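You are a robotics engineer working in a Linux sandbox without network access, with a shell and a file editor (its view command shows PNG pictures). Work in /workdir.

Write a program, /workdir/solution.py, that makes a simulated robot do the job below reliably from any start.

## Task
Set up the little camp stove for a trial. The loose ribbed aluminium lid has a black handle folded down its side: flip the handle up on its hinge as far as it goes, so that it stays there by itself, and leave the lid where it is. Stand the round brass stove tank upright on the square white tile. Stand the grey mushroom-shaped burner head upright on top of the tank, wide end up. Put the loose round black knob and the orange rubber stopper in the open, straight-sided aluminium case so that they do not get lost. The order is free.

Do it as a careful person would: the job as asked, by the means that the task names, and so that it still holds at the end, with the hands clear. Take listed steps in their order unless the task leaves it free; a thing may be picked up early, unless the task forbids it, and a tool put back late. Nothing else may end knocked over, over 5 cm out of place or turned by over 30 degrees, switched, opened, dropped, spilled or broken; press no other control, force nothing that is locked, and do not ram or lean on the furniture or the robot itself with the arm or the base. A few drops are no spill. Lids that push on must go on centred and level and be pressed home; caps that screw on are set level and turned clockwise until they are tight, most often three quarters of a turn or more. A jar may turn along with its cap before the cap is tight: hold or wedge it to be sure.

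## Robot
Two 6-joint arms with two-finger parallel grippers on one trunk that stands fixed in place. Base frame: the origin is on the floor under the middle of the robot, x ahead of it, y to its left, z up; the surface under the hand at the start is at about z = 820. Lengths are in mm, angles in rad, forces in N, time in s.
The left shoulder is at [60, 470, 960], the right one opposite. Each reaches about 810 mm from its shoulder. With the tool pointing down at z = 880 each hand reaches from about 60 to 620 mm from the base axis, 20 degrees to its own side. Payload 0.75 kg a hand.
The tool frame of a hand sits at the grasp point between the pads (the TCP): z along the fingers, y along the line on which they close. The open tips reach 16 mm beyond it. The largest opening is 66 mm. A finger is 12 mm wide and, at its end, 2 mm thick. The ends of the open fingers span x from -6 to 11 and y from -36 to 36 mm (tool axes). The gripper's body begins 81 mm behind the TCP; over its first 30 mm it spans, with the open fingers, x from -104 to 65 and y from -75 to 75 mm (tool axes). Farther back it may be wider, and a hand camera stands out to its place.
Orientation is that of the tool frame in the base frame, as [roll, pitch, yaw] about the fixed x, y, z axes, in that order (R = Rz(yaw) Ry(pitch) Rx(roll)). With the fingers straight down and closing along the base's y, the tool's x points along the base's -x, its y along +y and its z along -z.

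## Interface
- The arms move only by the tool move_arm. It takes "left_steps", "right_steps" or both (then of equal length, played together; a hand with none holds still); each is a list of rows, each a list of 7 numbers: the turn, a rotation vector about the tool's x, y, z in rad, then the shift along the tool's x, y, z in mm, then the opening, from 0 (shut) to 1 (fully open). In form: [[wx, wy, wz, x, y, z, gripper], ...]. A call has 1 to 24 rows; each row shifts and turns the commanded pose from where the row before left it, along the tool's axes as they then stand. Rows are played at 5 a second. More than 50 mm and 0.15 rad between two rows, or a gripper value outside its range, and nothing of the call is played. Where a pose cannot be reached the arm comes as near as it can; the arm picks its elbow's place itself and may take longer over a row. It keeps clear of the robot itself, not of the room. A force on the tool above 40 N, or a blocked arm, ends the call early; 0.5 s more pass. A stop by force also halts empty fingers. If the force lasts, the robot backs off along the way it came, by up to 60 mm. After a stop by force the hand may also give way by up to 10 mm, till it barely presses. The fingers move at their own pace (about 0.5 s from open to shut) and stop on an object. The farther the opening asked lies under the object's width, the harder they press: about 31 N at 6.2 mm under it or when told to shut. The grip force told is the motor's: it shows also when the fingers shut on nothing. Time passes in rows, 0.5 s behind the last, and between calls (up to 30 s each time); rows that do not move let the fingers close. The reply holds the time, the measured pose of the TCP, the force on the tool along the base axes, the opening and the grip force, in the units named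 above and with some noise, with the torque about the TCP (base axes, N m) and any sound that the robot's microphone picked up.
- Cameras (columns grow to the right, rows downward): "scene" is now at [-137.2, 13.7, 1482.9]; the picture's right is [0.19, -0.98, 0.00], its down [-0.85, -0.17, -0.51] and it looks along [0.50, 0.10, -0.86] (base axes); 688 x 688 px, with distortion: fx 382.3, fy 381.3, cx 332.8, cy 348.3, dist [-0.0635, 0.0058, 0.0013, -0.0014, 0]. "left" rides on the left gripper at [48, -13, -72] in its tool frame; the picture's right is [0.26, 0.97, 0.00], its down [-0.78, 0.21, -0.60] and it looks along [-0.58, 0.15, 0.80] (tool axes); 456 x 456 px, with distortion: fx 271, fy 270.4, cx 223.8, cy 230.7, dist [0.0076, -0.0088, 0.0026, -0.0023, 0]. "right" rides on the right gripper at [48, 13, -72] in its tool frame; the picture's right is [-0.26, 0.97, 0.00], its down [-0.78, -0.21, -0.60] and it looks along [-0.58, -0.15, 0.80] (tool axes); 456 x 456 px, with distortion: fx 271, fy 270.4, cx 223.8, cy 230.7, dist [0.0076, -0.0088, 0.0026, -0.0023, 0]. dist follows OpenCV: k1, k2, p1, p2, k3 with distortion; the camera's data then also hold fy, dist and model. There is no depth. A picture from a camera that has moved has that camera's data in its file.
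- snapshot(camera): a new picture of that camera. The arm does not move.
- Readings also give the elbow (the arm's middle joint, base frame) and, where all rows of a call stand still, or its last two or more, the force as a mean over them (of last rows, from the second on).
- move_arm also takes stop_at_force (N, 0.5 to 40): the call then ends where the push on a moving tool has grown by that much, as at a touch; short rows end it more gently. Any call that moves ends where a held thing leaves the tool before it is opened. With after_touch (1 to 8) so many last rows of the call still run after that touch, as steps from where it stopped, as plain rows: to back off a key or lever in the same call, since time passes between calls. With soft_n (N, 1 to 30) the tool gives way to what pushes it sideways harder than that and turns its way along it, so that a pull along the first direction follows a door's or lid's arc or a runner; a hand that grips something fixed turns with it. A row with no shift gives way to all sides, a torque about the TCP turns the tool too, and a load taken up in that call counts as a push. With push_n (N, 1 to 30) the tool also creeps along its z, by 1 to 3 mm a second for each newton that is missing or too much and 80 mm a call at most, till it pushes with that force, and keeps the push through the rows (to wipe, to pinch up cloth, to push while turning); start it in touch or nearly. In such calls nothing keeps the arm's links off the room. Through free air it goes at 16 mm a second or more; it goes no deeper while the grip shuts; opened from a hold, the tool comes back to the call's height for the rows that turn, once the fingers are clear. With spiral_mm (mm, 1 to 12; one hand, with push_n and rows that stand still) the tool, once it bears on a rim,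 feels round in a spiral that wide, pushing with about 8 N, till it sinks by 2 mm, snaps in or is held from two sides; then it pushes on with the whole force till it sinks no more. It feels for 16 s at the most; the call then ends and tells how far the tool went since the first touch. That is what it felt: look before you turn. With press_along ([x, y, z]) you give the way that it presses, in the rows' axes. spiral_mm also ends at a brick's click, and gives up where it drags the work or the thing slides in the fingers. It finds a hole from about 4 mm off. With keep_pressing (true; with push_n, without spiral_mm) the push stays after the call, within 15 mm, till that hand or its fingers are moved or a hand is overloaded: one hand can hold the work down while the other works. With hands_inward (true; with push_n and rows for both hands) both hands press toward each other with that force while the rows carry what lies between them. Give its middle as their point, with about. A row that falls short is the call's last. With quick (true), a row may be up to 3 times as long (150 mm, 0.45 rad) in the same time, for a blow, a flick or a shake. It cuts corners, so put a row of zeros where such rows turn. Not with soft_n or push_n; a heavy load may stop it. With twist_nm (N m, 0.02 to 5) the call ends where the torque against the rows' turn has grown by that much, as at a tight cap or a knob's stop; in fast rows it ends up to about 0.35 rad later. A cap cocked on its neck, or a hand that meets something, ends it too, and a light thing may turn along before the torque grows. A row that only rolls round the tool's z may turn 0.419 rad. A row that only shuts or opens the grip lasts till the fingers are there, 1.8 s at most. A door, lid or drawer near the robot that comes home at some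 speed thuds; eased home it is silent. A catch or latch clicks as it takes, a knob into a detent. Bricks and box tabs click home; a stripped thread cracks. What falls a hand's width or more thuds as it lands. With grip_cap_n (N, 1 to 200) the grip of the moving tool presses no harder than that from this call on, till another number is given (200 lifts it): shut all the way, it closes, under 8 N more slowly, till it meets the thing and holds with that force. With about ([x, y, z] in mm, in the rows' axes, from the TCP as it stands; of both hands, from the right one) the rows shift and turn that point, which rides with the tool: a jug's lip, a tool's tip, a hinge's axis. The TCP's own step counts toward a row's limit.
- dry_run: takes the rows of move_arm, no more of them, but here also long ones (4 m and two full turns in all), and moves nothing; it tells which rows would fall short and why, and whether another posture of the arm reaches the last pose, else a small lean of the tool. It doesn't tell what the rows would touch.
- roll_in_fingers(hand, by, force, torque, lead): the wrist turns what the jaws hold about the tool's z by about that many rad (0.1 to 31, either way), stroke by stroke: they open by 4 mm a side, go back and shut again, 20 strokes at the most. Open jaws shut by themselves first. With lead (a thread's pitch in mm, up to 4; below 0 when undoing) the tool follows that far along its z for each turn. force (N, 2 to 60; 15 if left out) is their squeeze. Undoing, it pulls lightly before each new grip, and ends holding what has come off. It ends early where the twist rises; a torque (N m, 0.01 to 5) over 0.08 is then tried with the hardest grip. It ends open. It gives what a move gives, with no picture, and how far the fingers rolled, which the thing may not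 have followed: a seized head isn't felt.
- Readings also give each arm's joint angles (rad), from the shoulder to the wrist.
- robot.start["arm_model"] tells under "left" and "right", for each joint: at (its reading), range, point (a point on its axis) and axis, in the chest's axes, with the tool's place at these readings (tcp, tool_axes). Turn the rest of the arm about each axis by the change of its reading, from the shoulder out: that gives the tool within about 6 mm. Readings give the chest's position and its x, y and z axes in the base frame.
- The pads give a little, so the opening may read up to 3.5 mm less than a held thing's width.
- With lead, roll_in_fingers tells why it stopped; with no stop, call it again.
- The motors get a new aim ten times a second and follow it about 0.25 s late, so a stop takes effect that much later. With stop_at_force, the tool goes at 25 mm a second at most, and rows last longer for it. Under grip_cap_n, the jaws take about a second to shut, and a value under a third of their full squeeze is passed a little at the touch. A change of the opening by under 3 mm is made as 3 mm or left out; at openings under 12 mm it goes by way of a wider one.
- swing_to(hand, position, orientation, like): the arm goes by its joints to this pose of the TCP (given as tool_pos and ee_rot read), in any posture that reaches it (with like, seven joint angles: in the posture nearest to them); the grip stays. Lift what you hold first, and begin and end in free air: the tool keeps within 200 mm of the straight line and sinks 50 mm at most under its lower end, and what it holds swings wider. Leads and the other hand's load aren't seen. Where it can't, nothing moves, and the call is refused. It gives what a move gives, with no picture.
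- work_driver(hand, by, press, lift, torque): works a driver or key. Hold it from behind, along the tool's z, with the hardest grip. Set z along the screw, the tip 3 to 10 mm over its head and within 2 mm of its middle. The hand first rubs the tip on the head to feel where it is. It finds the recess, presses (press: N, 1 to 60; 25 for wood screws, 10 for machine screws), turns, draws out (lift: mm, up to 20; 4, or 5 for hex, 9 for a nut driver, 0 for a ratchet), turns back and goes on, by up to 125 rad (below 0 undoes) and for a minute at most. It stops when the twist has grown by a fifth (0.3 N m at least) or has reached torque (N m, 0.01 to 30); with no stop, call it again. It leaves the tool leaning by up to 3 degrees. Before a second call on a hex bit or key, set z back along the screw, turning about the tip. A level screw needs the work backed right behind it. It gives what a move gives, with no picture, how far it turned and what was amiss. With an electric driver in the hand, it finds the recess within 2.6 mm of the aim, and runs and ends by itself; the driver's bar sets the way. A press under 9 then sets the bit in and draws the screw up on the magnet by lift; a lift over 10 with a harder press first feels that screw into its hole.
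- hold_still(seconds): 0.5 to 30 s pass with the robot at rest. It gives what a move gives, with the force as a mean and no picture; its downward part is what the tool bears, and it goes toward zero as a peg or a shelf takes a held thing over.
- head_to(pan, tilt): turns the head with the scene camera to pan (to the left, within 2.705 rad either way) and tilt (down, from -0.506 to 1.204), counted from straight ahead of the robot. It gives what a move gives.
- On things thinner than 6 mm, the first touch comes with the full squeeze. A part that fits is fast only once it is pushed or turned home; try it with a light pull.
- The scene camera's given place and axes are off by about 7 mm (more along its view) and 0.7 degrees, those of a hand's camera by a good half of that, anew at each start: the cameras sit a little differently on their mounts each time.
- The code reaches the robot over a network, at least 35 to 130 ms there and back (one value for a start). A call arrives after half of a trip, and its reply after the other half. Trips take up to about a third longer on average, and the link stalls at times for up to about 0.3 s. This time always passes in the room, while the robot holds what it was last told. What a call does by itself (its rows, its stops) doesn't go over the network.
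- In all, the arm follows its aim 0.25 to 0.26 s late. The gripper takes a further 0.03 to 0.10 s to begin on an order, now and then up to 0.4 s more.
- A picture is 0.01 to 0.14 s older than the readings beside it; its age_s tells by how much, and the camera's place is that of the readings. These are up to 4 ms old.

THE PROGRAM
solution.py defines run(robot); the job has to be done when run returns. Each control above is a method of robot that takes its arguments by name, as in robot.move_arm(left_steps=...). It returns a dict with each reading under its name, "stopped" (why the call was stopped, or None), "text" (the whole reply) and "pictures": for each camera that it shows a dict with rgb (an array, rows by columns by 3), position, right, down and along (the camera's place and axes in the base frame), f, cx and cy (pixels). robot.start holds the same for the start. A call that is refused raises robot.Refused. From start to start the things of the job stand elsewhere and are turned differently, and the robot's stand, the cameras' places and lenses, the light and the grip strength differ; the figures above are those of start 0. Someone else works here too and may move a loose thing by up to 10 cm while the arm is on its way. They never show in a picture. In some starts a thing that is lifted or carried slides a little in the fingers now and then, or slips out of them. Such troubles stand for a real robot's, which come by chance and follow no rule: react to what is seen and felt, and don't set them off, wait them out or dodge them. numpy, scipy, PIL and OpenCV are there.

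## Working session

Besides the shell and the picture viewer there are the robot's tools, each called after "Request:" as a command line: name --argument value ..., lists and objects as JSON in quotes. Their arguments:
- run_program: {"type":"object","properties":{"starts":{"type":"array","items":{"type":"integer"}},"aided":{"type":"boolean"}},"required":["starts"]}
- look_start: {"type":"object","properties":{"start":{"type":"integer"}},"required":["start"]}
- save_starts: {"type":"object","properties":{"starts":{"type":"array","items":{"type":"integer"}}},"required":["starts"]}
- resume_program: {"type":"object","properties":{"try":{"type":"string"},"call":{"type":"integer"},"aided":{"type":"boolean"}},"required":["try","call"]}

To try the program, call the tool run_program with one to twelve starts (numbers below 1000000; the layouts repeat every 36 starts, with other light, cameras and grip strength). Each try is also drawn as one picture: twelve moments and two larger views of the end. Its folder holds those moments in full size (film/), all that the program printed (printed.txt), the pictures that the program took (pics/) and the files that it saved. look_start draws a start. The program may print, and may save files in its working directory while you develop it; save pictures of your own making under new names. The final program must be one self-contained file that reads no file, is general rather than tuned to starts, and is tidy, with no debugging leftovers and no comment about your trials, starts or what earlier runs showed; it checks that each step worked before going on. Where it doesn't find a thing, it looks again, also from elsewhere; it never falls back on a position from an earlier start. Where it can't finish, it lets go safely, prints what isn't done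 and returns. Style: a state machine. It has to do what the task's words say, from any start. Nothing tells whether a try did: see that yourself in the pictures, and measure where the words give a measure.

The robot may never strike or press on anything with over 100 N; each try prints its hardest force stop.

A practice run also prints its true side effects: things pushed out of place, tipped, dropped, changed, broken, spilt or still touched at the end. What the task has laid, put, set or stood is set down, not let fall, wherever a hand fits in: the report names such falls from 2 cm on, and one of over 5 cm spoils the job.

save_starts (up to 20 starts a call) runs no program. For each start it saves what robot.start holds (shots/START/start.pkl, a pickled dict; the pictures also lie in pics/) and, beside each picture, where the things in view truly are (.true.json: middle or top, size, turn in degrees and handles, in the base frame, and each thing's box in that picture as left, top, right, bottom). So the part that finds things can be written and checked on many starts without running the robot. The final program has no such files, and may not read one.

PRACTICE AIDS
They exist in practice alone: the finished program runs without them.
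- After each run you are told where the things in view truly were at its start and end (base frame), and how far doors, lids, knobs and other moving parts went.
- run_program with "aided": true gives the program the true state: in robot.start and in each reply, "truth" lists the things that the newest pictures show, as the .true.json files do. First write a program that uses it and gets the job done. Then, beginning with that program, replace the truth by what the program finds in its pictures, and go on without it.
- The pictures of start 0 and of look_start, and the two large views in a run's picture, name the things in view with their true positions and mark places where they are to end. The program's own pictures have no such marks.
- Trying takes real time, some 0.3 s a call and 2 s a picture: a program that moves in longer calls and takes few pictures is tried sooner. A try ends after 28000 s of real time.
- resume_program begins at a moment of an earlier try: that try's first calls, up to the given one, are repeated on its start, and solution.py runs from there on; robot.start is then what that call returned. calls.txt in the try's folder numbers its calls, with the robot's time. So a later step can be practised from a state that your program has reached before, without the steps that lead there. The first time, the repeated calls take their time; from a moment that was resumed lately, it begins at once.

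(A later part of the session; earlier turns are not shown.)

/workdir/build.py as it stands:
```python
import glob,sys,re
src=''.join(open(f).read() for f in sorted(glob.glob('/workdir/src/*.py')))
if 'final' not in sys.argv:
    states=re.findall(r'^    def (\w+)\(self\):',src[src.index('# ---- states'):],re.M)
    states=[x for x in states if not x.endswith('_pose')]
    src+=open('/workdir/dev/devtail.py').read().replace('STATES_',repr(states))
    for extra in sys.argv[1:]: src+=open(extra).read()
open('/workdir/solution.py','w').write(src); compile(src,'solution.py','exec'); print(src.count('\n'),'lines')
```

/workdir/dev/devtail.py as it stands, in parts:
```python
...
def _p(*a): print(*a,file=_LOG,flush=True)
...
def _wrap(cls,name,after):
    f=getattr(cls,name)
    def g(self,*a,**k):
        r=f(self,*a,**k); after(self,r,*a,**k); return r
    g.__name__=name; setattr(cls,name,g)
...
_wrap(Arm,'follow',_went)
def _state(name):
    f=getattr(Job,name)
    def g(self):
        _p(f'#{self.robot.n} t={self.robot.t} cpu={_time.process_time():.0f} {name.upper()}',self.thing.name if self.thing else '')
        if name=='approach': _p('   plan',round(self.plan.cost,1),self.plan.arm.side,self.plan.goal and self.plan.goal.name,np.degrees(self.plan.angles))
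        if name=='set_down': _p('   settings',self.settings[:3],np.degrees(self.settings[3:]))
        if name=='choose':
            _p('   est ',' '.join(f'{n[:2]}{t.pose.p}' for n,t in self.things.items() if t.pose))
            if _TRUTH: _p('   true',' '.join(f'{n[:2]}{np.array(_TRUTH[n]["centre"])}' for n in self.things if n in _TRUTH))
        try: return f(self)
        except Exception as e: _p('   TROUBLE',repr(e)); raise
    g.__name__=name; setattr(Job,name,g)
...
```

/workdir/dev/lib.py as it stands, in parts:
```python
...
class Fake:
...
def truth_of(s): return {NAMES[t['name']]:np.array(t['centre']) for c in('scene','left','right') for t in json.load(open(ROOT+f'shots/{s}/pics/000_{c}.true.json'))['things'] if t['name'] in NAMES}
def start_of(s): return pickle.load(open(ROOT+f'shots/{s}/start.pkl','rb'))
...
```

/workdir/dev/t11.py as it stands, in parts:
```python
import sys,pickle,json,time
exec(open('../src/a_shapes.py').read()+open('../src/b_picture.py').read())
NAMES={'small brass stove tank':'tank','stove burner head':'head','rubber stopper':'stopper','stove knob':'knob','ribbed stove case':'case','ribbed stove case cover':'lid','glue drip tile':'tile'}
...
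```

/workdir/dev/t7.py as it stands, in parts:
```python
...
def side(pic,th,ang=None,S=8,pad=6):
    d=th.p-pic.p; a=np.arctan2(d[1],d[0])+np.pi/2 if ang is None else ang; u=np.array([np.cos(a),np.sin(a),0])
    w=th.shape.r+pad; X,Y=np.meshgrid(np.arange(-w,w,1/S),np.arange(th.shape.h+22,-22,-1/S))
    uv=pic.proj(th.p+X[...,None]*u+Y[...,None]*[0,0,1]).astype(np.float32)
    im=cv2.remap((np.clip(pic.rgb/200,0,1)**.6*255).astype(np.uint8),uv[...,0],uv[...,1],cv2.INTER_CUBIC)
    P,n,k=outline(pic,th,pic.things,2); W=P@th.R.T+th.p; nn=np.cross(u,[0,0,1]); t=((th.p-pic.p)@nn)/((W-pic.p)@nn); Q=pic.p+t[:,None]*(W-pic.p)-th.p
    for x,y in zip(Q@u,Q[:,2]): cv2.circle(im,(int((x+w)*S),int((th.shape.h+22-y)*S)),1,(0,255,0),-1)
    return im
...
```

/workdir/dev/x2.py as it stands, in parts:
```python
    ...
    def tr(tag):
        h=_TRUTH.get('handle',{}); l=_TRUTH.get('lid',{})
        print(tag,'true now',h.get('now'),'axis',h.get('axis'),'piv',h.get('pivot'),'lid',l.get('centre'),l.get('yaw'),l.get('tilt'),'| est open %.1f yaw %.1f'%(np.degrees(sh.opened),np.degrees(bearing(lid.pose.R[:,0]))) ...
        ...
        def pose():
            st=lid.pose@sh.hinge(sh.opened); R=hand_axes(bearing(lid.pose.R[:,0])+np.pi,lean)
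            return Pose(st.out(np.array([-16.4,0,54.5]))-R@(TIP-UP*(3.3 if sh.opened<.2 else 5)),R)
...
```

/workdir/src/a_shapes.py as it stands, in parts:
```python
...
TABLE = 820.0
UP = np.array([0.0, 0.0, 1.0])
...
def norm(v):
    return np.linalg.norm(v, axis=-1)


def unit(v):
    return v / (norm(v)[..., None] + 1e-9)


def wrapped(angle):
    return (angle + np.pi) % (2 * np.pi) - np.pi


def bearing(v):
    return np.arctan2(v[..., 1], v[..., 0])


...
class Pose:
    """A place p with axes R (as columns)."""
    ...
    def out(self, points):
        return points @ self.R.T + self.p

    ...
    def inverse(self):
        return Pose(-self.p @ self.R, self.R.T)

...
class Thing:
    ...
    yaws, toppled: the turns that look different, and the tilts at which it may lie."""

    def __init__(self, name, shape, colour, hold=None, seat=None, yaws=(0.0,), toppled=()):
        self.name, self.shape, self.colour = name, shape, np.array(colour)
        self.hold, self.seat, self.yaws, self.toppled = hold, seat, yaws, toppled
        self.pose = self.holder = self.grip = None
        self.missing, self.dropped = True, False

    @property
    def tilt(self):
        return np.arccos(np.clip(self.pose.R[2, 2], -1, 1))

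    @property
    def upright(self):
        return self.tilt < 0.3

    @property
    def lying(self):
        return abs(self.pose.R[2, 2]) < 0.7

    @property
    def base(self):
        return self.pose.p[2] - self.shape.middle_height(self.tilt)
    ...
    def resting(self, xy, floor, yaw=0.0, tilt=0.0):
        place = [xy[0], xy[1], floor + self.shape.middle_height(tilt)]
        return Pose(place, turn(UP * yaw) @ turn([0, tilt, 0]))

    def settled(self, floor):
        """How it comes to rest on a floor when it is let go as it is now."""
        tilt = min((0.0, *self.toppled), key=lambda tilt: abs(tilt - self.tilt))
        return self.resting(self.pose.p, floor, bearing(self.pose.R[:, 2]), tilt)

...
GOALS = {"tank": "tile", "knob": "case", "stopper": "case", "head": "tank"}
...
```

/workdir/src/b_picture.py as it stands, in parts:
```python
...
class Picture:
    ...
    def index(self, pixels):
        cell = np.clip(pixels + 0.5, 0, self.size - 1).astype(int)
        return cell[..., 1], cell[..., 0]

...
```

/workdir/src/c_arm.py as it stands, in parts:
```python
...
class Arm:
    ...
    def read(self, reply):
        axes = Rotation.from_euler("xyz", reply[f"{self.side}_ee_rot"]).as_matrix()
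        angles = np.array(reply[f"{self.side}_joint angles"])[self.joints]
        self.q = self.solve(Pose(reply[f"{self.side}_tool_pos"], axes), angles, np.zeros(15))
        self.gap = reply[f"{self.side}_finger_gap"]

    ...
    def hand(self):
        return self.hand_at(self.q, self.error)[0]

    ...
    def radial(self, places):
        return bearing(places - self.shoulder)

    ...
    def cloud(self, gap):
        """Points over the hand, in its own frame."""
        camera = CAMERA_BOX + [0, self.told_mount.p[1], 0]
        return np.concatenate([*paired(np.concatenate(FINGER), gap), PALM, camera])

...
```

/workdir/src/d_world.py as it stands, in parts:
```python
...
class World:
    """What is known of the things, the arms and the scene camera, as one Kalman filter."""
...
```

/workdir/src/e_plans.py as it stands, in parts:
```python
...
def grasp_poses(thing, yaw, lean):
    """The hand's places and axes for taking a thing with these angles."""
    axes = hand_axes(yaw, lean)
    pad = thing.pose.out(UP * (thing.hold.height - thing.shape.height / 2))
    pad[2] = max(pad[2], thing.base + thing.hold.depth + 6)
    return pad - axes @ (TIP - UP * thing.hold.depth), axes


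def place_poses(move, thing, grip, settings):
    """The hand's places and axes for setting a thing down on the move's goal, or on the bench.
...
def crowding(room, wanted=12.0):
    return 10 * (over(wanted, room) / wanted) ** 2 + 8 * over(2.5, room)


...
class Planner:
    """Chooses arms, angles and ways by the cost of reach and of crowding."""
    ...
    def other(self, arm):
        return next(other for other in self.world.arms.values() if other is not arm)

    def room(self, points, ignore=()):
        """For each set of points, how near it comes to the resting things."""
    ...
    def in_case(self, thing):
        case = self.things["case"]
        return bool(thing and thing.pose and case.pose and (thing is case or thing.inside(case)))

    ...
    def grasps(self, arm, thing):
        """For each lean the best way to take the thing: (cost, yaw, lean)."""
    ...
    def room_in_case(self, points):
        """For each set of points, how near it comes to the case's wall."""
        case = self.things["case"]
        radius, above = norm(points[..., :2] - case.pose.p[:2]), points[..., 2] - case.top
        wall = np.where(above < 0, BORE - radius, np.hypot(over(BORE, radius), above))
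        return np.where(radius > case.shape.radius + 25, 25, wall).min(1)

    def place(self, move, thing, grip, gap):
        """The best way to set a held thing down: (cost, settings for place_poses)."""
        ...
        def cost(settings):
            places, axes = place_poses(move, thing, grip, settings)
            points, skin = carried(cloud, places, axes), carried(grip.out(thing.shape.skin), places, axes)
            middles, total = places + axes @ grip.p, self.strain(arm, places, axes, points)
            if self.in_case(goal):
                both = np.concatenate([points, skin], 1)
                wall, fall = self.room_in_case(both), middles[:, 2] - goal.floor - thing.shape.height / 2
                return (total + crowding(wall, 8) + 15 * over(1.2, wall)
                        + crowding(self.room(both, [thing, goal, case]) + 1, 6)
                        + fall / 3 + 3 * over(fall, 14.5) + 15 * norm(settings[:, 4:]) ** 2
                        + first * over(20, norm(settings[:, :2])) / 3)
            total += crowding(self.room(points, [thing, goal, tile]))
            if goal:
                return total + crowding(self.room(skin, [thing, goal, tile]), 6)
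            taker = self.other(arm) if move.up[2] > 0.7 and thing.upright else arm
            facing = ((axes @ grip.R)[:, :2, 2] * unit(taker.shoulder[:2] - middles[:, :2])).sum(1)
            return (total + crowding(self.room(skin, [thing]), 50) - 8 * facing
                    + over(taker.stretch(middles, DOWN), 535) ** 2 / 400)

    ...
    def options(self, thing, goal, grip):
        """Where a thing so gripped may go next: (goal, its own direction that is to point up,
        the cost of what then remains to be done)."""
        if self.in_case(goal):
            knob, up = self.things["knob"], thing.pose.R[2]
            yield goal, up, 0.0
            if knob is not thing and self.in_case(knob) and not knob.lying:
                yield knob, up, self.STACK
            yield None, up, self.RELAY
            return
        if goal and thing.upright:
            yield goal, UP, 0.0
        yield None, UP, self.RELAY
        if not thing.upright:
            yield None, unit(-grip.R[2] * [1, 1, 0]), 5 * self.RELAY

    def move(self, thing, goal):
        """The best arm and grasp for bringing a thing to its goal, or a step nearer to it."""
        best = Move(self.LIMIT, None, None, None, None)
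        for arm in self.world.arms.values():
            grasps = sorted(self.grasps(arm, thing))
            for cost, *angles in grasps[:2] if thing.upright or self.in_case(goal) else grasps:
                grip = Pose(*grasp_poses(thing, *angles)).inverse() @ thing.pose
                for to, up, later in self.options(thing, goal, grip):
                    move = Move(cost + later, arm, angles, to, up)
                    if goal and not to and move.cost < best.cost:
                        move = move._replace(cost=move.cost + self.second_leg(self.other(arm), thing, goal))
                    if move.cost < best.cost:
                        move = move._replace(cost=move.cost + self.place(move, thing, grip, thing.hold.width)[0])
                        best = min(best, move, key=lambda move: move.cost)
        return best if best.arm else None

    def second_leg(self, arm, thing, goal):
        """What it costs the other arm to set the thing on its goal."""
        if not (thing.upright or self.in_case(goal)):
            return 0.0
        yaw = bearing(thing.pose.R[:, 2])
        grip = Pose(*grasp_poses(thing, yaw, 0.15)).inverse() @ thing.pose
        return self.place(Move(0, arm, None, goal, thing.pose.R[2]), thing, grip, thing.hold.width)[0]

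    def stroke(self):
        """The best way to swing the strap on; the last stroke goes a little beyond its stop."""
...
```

```bash
cd /workdir && python3 - <<'E'
def sub(f,a,b):
    s=open(f).read(); assert s.count(a)==1,(f,a,s.count(a)); open(f,'w').write(s.replace(a,b))
sub('src/e_plans.py','''            yield None, unit(-grip.R[2] * [1, 1, 0]), 5 * self.RELAY
''','''            flank = unit(np.cross(UP, grip.R[1]))
            yield None, flank if flank @ grip.R[2] < 0 else -flank, 5 * self.RELAY
''')
E
cat > dev/u4.py <<'E'
from lib import *
def world_of(s):
    st=start_of(s); tr=truth_of(s); w=World(Fake(st))
    for n,t in w.things.items(): t.pose=t.resting(tr[n][:2],TABLE); t.missing=False
    w.things['lid'].pose=w.things['lid'].resting(tr['lid'][:2],TABLE,np.radians(192.7))
    p=Planner(w); p.front=min(v[0] for v in tr.values()); return w,p
def do(w,p,n):
    th=w.things[n]; g=GOALS[n]; out=' | '+n[:2]
    for leg in range(4):
        pl=p.move(th,w.things[g])
        if not pl: return out+' NONE'
        grip=Pose(*grasp_poses(th,*pl.angles)).inverse()@th.pose
        c,se=p.place(pl,th,grip,th.hold.width); h=Pose(*place_poses(pl,th,grip,se)); th.pose=h@grip
        if pl.goal and g=='case':
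            fall=th.pose.p[2]-pl.goal.floor-th.shape.height/2; wall=p.room_in_case(h.out(pl.arm.cloud(th.hold.width+4))[None])[0]; mate=p.room(th.pose.out(th.shape.skin)[None],[th,w.things['case']])[0]
        th.pose=th.settled(pl.goal.floor if pl.goal else TABLE)
        out+=f' {pl.arm.side[0].upper()}{pl.cost:.0f}/{c:.0f} l{pl.angles[1]*100:.0f}'+('' if pl.goal else f' >{np.degrees(th.tilt):.0f}')
        if pl.goal and g=='case': out+=f' ({pl.goal.name[0]} o{norm(se[:2]):.0f} f{fall:.0f} t{np.degrees(norm(se[4:])):.0f} w{wall:.1f}'+(f' m{mate:.0f})' if mate<50 else ')')
        if pl.goal: return out
    return out+' LOOP'
if __name__=='__main__':
  for s in range(int(sys.argv[1]),int(sys.argv[2])):
    w,p=world_of(s); out=f'{s:2d}'; t0=time.time()
    for n in GOALS: out+=do(w,p,n)
    lid=w.things['lid']; out+=' |'
    while lid.shape.opened<1.5:
        k=p.stroke()
        if not k: out+=' NONE'; break
        out+=f' {k.arm.side[0].upper()}{k.cost:.0f} {k.angles[0]:.0f},{k.angles[1]:.1f}'; lid.shape.opened+=k.swing
    print(out,'%.0fs'%(time.time()-t0),flush=True)
E
cd dev; export OMP_NUM_THREADS=1; (python3 u4.py 0 18 > ../tmp/o1.txt 2>&1 &  python3 u4.py 18 36 > ../tmp/o2.txt 2>&1; wait); cat ../tmp/o1.txt ../tmp/o2.txt
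```

```text
 0 | ta L1/0 l15 | kn L35/30 l45 (c o12 f19 t14 w2.6) | st L12/12 l0 (c o21 f13 t14 w3.4 m4) | he L0/0 l0 | R18 3,-0.1 R5 3,-0.3 11s
 1 | ta L2/1 l30 | kn R33/32 l15 (c o16 f19 t9 w2.5) | st L11/9 l45 (c o21 f13 t8 w4.4 m4) | he L1/1 l0 | R18 3,-0.1 R5 3,-0.3 8s
 2 | ta L1/1 l0 | kn L32/28 l45 (c o6 f18 t21 w2.8) | st L11/10 l-15 (c o27 f14 t13 w4.5 m4) | he L1/1 l0 | R18 3,-0.1 R5 3,-0.3 9s
 3 | ta L1/0 l15 | kn L34/31 l45 (c o5 f18 t20 w3.0) | st L23/1 l0 (k o1 f1 t2 w7.7 m0) | he L0/0 l0 | R18 3,-0.1 R5 3,-0.3 9s
 4 | ta L0/0 l0 | kn L28/26 l45 (c o4 f17 t19 w2.5) | st L23/1 l0 (k o3 f1 t2 w7.7 m0) | he L0/0 l0 | R18 3,-0.1 R5 3,-0.3 8s
 5 | ta L3/1 l30 | kn R30/30 l15 (c o13 f18 t5 w2.5) | st L13/13 l-15 (c o20 f15 t19 w4.8 m3) | he L0/0 l0 | R18 3,-0.1 R5 3,-0.3 7s
 6 | ta L10/4 l60 | kn R41/2 l0 >0 L26/25 l30 (c o9 f17 t6 w2.5) | st L24/1 l15 (k o2 f1 t6 w7.6 m0) | he L1/1 l0 | R18 3,-0.1 R5 3,-0.3 13s
 7 | ta L1/1 l0 | kn L29/26 l45 (c o8 f18 t14 w2.6 m47) | st R14/11 l45 (c o26 f14 t10 w3.4 m4) | he L1/1 l0 | R18 3,-0.1 R5 3,-0.3 13s
 8 | ta L0/0 l0 | kn L26/24 l30 (c o3 f15 t13 w2.1) | st L23/1 l0 (k o1 f0 t2 w7.0 m0) | he L0/0 l0 | R18 3,-0.1 R5 3,-0.3 11s
 9 | ta L1/0 l15 | kn R27/27 l0 (c o10 f18 t11 w2.6) | st L12/12 l0 (c o21 f11 t21 w3.7 m4) | he L0/0 l0 | R18 3,-0.1 R5 3,-0.3 12s
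10 | ta L0/0 l0 | kn L37/32 l60 (c o15 f19 t18 w2.5) | st L11/11 l-15 (c o26 f14 t12 w4.6 m5) | he L0/0 l0 | R18 3,-0.1 R5 3,-0.3 12s
11 | ta L5/2 l45 | kn R45/2 l-15 >0 L28/28 l0 (c o9 f18 t10 w2.8) | st L24/2 l15 (k o2 f1 t6 w7.2 m0) | he L0/0 l0 | R18 3,-0.1 R5 3,-0.3 13s
12 | ta L0/0 l0 | kn L31/29 l30 (c o11 f16 t5 w2.0) | st L25/0 l0 >0 R19/19 l0 (c o22 f15 t20 w3.4 m2) | he L0/0 l0 | R18 3,-0.1 R5 3,-0.3 11s
13 | ta L6/2 l45 | kn R42/4 l0 >0 L30/29 l15 (c o13 f18 t5 w2.7) | st L25/2 l30 (k o1 f0 t1 w6.9 m0) | he L0/0 l0 | R18 3,-0.1 R5 3,-0.3 12s
14 | ta L0/0 l0 | kn L28/26 l30 (c o6 f17 t13 w2.5) | st L14/14 l0 (c o28 f13 t22 w2.8 m4) | he L0/0 l0 | R18 3,-0.1 R5 3,-0.3 9s
15 | ta L2/1 l15 | kn L40/33 l60 (c o14 f19 t17 w2.5) | st R13/12 l30 (c o23 f14 t10 w4.1 m5) | he L1/1 l0 | R18 3,-0.1 R5 3,-0.3 9s
16 | ta L2/1 l30 | kn L37/29 l60 (c o10 f19 t21 w2.6) | st L14/14 l15 (c o26 f14 t18 w3.3 m4) | he L1/1 l0 | R18 3,-0.1 R5 3,-0.3 8s
17 | ta L0/0 l0 | kn L35/32 l45 (c o12 f19 t14 w2.6) | st L25/3 l15 (k o2 f2 t8 w7.1 m0) | he L0/0 l0 | R18 3,-0.1 R5 3,-0.3 11s
18 | ta L3/1 l30 | kn R47/47 l0 (c o20 f23 t23 w2.6) | st L16/15 l30 (c o27 f14 t15 w3.2 m10) | he L0/0 l0 | R18 3,-0.1 R5 3,-0.3 10s
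19 | ta L0/0 l0 | kn L27/26 l30 (c o6 f17 t12 w2.5) | st L16/16 l0 (c o22 f15 t22 w4.1 m2) | he L0/0 l0 | R18 3,-0.1 R5 3,-0.3 11s
20 | ta L0/0 l0 | kn L28/24 l30 (c o1 f16 t12 w2.5) | st L23/1 l0 (k o2 f1 t2 w7.6 m0) | he L0/0 l0 | R18 3,-0.1 R5 3,-0.3 9s
21 | ta L1/1 l15 | kn R33/0 l0 >0 L24/24 l15 (c o5 f17 t2 w2.6) | st L23/1 l0 (k o2 f1 t3 w7.8 m0) | he L1/1 l0 | R18 3,-0.1 R5 3,-0.3 14s
22 | ta L0/0 l0 | kn L28/27 l30 (c o8 f18 t7 w2.6) | st L14/14 l0 (c o23 f15 t19 w3.6 m2) | he L0/0 l0 | R18 3,-0.1 R5 3,-0.3 9s
23 | ta L3/1 l30 | kn R27/27 l0 (c o10 f18 t11 w2.6) | st L14/13 l-15 (c o19 f14 t23 w4.8 m2) | he L0/0 l0 | R18 3,-0.1 R5 3,-0.3 9s
24 | ta L0/0 l0 | kn L40/32 l60 (c o13 f19 t21 w2.5) | st L14/14 l-15 (c o22 f14 t9 w4.2 m4) | he L0/0 l0 | R18 3,-0.1 R5 3,-0.3 10s
25 | ta L3/1 l30 | kn R43/3 l0 >0 L30/29 l30 (c o11 f18 t8 w2.5) | st R15/14 l15 (c o25 f14 t16 w4.2 m7) | he L0/0 l0 | R18 3,-0.1 R5 3,-0.3 16s
26 | ta L1/0 l15 | kn R30/29 l15 (c o10 f18 t3 w2.7) | st L12/12 l0 (c o24 f14 t18 w5.0 m5) | he L0/0 l0 | R18 3,-0.1 R5 3,-0.3 10s
27 | ta L1/0 l15 | kn L35/31 l45 (c o10 f18 t18 w2.5) | st L24/2 l0 (k o2 f3 t13 w7.6 m0) | he L0/0 l0 | R18 3,-0.1 R5 3,-0.3 13s
28 | ta L2/1 l30 | kn L38/32 l60 (c o12 f19 t20 w2.6) | st L16/16 l15 (c o23 f15 t23 w3.4 m3) | he L0/0 l0 | R18 3,-0.1 R5 3,-0.3 11s
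29 | ta L1/0 l15 | kn L31/26 l45 (c o2 f17 t20 w2.5) | st L24/2 l0 (k o3 f1 t4 w7.5 m0) | he L0/0 l0 | R18 3,-0.1 R5 3,-0.3 9s
30 | ta L0/0 l0 | kn L32/29 l45 (c o8 f19 t15 w2.9) | st L15/15 l15 (c o26 f14 t24 w2.7 m3) | he L0/0 l0 | R18 3,-0.1 R5 3,-0.3 7s
31 | ta L1/0 l15 | kn R34/0 l0 >0 L25/25 l15 (c o11 f18 t14 w2.5) | st L15/15 l0 (c o21 f13 t14 w3.9 m4) | he L0/0 l0 | R18 3,-0.1 R5 3,-0.3 12s
32 | ta L1/0 l15 | kn L34/29 l60 (c o13 f18 t19 w2.5) | st R16/16 l15 (c o21 f15 t15 w4.4 m3) | he L0/0 l0 | R18 3,-0.1 R5 3,-0.3 10s
33 | ta L2/1 l15 | kn L34/28 l45 (c o6 f18 t17 w2.9) | st L10/10 l-15 (c o27 f14 t12 w4.5 m4) | he L2/2 l0 | R18 3,-0.1 R5 3,-0.3 6s
34 | ta L1/0 l15 | kn L32/29 l45 (c o12 f18 t11 w2.4) | st R14/13 l30 (c o22 f14 t9 w4.2 m5) | he L0/0 l0 | R18 3,-0.1 R5 3,-0.3 8s
35 | ta L2/1 l30 | kn R25/25 l0 (c o10 f17 t10 w2.5) | st L16/16 l0 (c o22 f14 t22 w4.7 m5) | he L1/1 l0 | R18 3,-0.1 R5 3,-0.3 9s
```

```bash
cd /workdir && sed -i 's/return (total + crowding(wall, 8) + 15 \* over(1.2, wall)/return (total + crowding(wall + 1, 8) + 15 * over(1.0, wall)/' src/e_plans.py && cat > dev/u9.py <<'E'
from u4 import *
rng=np.random.default_rng(int(sys.argv[1]))
for k in range(int(sys.argv[2])):
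    s=rng.integers(36); w,p=world_of(s); n=['head','tank','head','stopper','head','knob'][k%6]; th=w.things[n]; t0=time.time()
    if n=='head':
        for m in('tank','knob','stopper'):
            g=w.things[GOALS[m]]; w.things[m].pose=w.things[m].resting(g.pose.p,g.floor)
    g=w.things[GOALS[n]]
    while 1:
        xy=th.pose.p[:2]+(g.pose.p[:2]-th.pose.p[:2])*rng.random()+rng.normal(size=2)*30
        if all(norm(xy-o.pose.p[:2])>o.shape.radius+th.shape.radius+(8 if o.name!='tile' else -10) for o in w.resting if o is not th): break
    tilt=th.toppled[-1] if k%4==0 else th.toppled[0]; yaw=rng.uniform(-3.14,3.14); th.pose=th.resting(xy,TABLE,yaw,tilt)
    print(s,n,xy.round(),'tilt %.0f rel yaw %.0f'%(np.degrees(tilt),np.degrees(wrapped(yaw-w.arms['left'].radial(th.pose.p)))),do(w,p,n),'%.0fs'%(time.time()-t0),flush=True)
E
cd dev; export OMP_NUM_THREADS=1; (python3 u9.py 0 18 > ../tmp/o1.txt 2>&1 &  python3 u9.py 1 18 > ../tmp/o2.txt 2>&1; wait); cat ../tmp/o1.txt ../tmp/o2.txt; cd ..; python3 build.py
```

```text
30 head [283. 281.] tilt 180 rel yaw 153  | he L9/-0 l0 >180 L9/-0 l0 >180 L9/-0 l0 >180 L9/-0 l0 >180 LOOP 2s
22 tank [249. 186.] tilt 90 rel yaw -123  | ta L24/7 l80 >0 L0/0 l0 2s
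14 head [250. 142.] tilt 84 rel yaw -169  | he L22/6 l80 >0 L0/0 l0 2s
30 stopper [416.  21.] tilt 95 rel yaw 104  | st L15/9 l15 (c o14 f7 t12 w2.9) 1s
9 head [311. 133.] tilt 180 rel yaw 120  | he L9/-0 l0 >180 L9/-0 l0 >180 L9/-0 l0 >180 L9/-0 l0 >180 LOOP 2s
22 knob [283. -35.] tilt 90 rel yaw -2  | kn L37/36 l30 (c o7 f20 t13 w1.8) 3s
15 head [333. 172.] tilt 84 rel yaw -51  | he L27/9 l60 >0 L1/1 l0 4s
17 tank [270.  52.] tilt 90 rel yaw 45  | ta L40/-5 l0 >90 L24/8 l80 >0 L0/0 l0 11s
32 head [294. 150.] tilt 180 rel yaw -55  | he L9/0 l0 >180 R9/-0 l0 >180 R9/-0 l0 >180 R9/-0 l0 >180 LOOP 2s
28 stopper [337.  34.] tilt 95 rel yaw 119  | st L10/10 l0 (c o16 f14 t14 w4.2) 2s
32 head [277. 145.] tilt 84 rel yaw -148  | he L22/6 l80 >0 L0/0 l0 3s
7 knob [ 296. -134.] tilt 90 rel yaw -123  | kn R36/35 l15 (c o12 f21 t7 w1.9) 4s
31 head [319. 134.] tilt 180 rel yaw 168  | he L9/-0 l0 >180 L9/-0 l0 >180 L9/-0 l0 >180 L9/-0 l0 >180 LOOP 1s
0 tank [269. 157.] tilt 90 rel yaw -151  | ta L24/7 l80 >0 L0/0 l0 3s
34 head [294. 163.] tilt 84 rel yaw -117  | he L23/6 l80 >0 L1/1 l0 3s
9 stopper [257.  -9.] tilt 95 rel yaw -31  | st R9/9 l0 (c o17 f10 t14 w3.9) 2s
4 head [312. 212.] tilt 180 rel yaw 157  | he L9/-0 l0 >180 L9/-0 l0 >180 L9/-0 l0 >180 L9/-0 l0 >180 LOOP 1s
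4 knob [367.  20.] tilt 90 rel yaw 170  | kn R75/-8 l-15 >90 L44/35 l-30 (c o10 f20 t18 w1.5) 5s
17 head [396. 202.] tilt 180 rel yaw 6  | he L9/0 l0 >180 L9/0 l0 >180 L9/0 l0 >180 L9/0 l0 >180 LOOP 1s
18 tank [299.  15.] tilt 90 rel yaw 152  | ta L35/9 l80 >0 L0/0 l0 5s
2 head [425. 202.] tilt 84 rel yaw 117  | he L39/-8 l-30 >84 L22/6 l80 >0 L1/1 l0 3s
10 stopper [384. 128.] tilt 95 rel yaw -163  | st L10/10 l15 (c o13 f12 t13 w4.3) 1s
15 head [305. 184.] tilt 180 rel yaw 100  | he L9/-0 l0 >180 L9/-0 l0 >180 L9/-0 l0 >180 L9/-0 l0 >180 LOOP 2s
1 knob [378. -53.] tilt 90 rel yaw 167  | kn R35/-4 l15 >90 L26/26 l0 (c o7 f17 t7 w1.4) 4s
12 head [222. 185.] tilt 84 rel yaw -164  | he L22/6 l80 >0 L0/0 l0 2s
6 tank [368. 138.] tilt 90 rel yaw -0  | ta L40/-5 l0 >90 L24/8 l80 >0 L1/1 l0 6s
5 head [404. 150.] tilt 180 rel yaw -24  | he L9/0 l0 >180 R9/-0 l0 >180 R9/-0 l0 >180 R9/-0 l0 >180 LOOP 2s
3 stopper [325. 133.] tilt 95 rel yaw -80  | st L8/8 l-15 (c o19 f10 t4 w3.6) 1s
32 head [315. 161.] tilt 84 rel yaw 15  | he L40/-5 l0 >84 L22/6 l80 >0 L0/0 l0 5s
18 knob [ 313. -146.] tilt 90 rel yaw 29  | kn R52/-5 l-15 >90 R47/-8 l0 >90 R47/-8 l0 >90 R47/-8 l0 >90 LOOP 7s
33 head [383. 340.] tilt 180 rel yaw -86  | he L9/-0 l0 >180 L9/-0 l0 >180 L9/-0 l0 >180 L9/-0 l0 >180 LOOP 1s
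8 tank [300. 259.] tilt 90 rel yaw 43  | ta L40/-5 l0 >90 L26/7 l80 >0 L0/0 l0 7s
0 head [383. 261.] tilt 84 rel yaw 122  | he L37/-8 l0 >84 L22/6 l80 >0 L0/0 l0 5s
0 stopper [297. 148.] tilt 95 rel yaw 179  | st L9/9 l0 (c o16 f14 t13 w4.9) 1s
7 head [274. 178.] tilt 180 rel yaw -46  | he L9/0 l0 >180 L9/0 l0 >180 L9/0 l0 >180 L9/0 l0 >180 LOOP 1s
21 knob [343. -21.] tilt 90 rel yaw 98  | kn L42/33 l-15 (c o5 f19 t18 w2.0) 2s
1632 lines
```

```bash
cd /workdir && python3 - <<'E'
def sub(f,a,b):
    s=open(f).read(); assert s.count(a)==1,(f,a,s.count(a)); open(f,'w').write(s.replace(a,b))
P='src/e_plans.py'
sub('src/a_shapes.py','''    @property
    def lying(self):''','''    @property
    def fallen(self):
        """Whether it has to be stood up again; in the case a thing may lie as it likes."""
        return not self.upright and GOALS.get(self.name) != "case"

    @property
    def lying(self):''')
sub(P,'''            taker = self.other(arm) if move.up[2] > 0.7 and thing.upright else arm
''','''            taker = arm if thing.fallen else self.other(arm)
''')
sub(P,'''crowding(self.room(skin, [thing]), 50) - 8 * facing
''','''crowding(self.room(skin, [thing]), 50) - 8 * thing.fallen * facing
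''')
s=open(P).read(); i=s.index('        if self.in_case(goal):\n            knob, up'); j=s.index('    def move(self')
s=s[:i]+'''        if thing.fallen:
            flank = unit(np.cross(UP, grip.R[1]))
            if thing.lying:
                yield None, UP, self.RELAY
            yield None, flank if flank @ grip.R[2] < 0 else -flank, 5 * self.RELAY
            return
        knob, up = self.things["knob"], thing.pose.R[2]
        if goal:
            yield goal, up, 0.0
        if self.in_case(goal) and self.in_case(knob) and knob is not thing and not knob.lying:
            yield knob, up, self.STACK
        yield None, up, self.RELAY

'''+s[j:]
open(P,'w').write(s)
sub(P,'grasps[:2] if thing.upright or self.in_case(goal) else grasps:','grasps if thing.fallen else grasps[:2]:')
sub(P,'if goal and not to and move.cost < best.cost:','if goal and not (to or thing.fallen) and move.cost < best.cost:')
sub(P,'''        if not (thing.upright or self.in_case(goal)):
            return 0.0
''','')
E
cd dev; export OMP_NUM_THREADS=1; (python3 u9.py 0 12 > ../tmp/o1.txt 2>&1 &  python3 u9.py 1 12 > ../tmp/o2.txt 2>&1; wait); cat ../tmp/o1.txt ../tmp/o2.txt | grep -e 180 -e knob; cd ..
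python3 - <<'E'
def sub(f,a,b):
    s=open(f).read(); assert s.count(a)==1,(f,a,s.count(a)); open(f,'w').write(s.replace(a,b))
T='/workdir/dev/devtail.py'
sub(T,'''def _state(name):''','''def _strap(w,r,*a,**k):
    l=w.things['lid']; h=_TRUTH.get('handle',{}); _p(f'    strap {r} open {np.degrees(l.shape.opened):.1f} yaw {np.degrees(bearing(l.pose.R[:,0])):.1f} score {-w._least:.2f} true',h.get('now'),h.get('axis') and round(np.degrees(np.arctan2(-h['axis'][0],h['axis'][1]))%360-360,1),_TRUTH.get('lid',{}).get('centre'))
_min=minimise
def minimise(*a,**k):
    r=_min(*a,**k); World._least=r[0]; return r
_wrap(World,'find_strap',_strap)
def _opened(a,r,o): _p(f'    open {o:.1f} -> {a.gap}')
_wrap(Arm,'open_to',_opened)
def _state(name):''')
sub(T,'''        if name=='set_down': _p('   settings',self.settings[:3],np.degrees(self.settings[3:]))
''','''        if name=='release': _p('   settings',self.settings[:3],np.degrees(self.settings[3:]),'thing',(self.arm.hand@self.thing.grip).p,'true',_TRUTH.get(self.thing.name,{}).get('centre'))
        if name=='pinch': _p('   plan',round(self.plan.cost,1),self.plan.arm.side,self.plan.angles,round(self.plan.swing,2))
''')
E
python3 build.py
```

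```text
30 head [283. 281.] tilt 180 rel yaw 153  | he L56/3 l80 >84 L23/9 l60 >0 L0/0 l0 9s
9 head [311. 133.] tilt 180 rel yaw 120  | he R56/3 l80 >84 R23/9 l60 >0 L5/2 l45 7s
22 knob [283. -35.] tilt 90 rel yaw -2  | kn L37/36 l30 (c o7 f20 t13 w1.8) 2s
32 head [294. 150.] tilt 180 rel yaw -55  | he R56/3 l80 >84 L44/-3 l45 >84 L22/6 l80 >0 L0/0 l0 10s
7 knob [ 296. -134.] tilt 90 rel yaw -123  | kn R36/35 l15 (c o12 f21 t7 w1.9) 6s
17 head [396. 202.] tilt 180 rel yaw 6  | he L56/3 l80 >84 L23/6 l80 >0 L0/0 l0 7s
15 head [305. 184.] tilt 180 rel yaw 100  | he L56/3 l80 >84 L23/9 l60 >0 L1/1 l0 6s
1 knob [378. -53.] tilt 90 rel yaw 167  | kn R40/0 l15 >90 L34/32 l-15 (c o5 f20 t12 w2.1) 4s
5 head [404. 150.] tilt 180 rel yaw -24  | he L56/3 l80 >84 L23/6 l80 >0 L0/0 l0 5s
18 knob [ 313. -146.] tilt 90 rel yaw 29  | kn R57/1 l-15 >90 L51/51 l0 (c o20 f24 t21 w1.5) 4s
1643 lines
```

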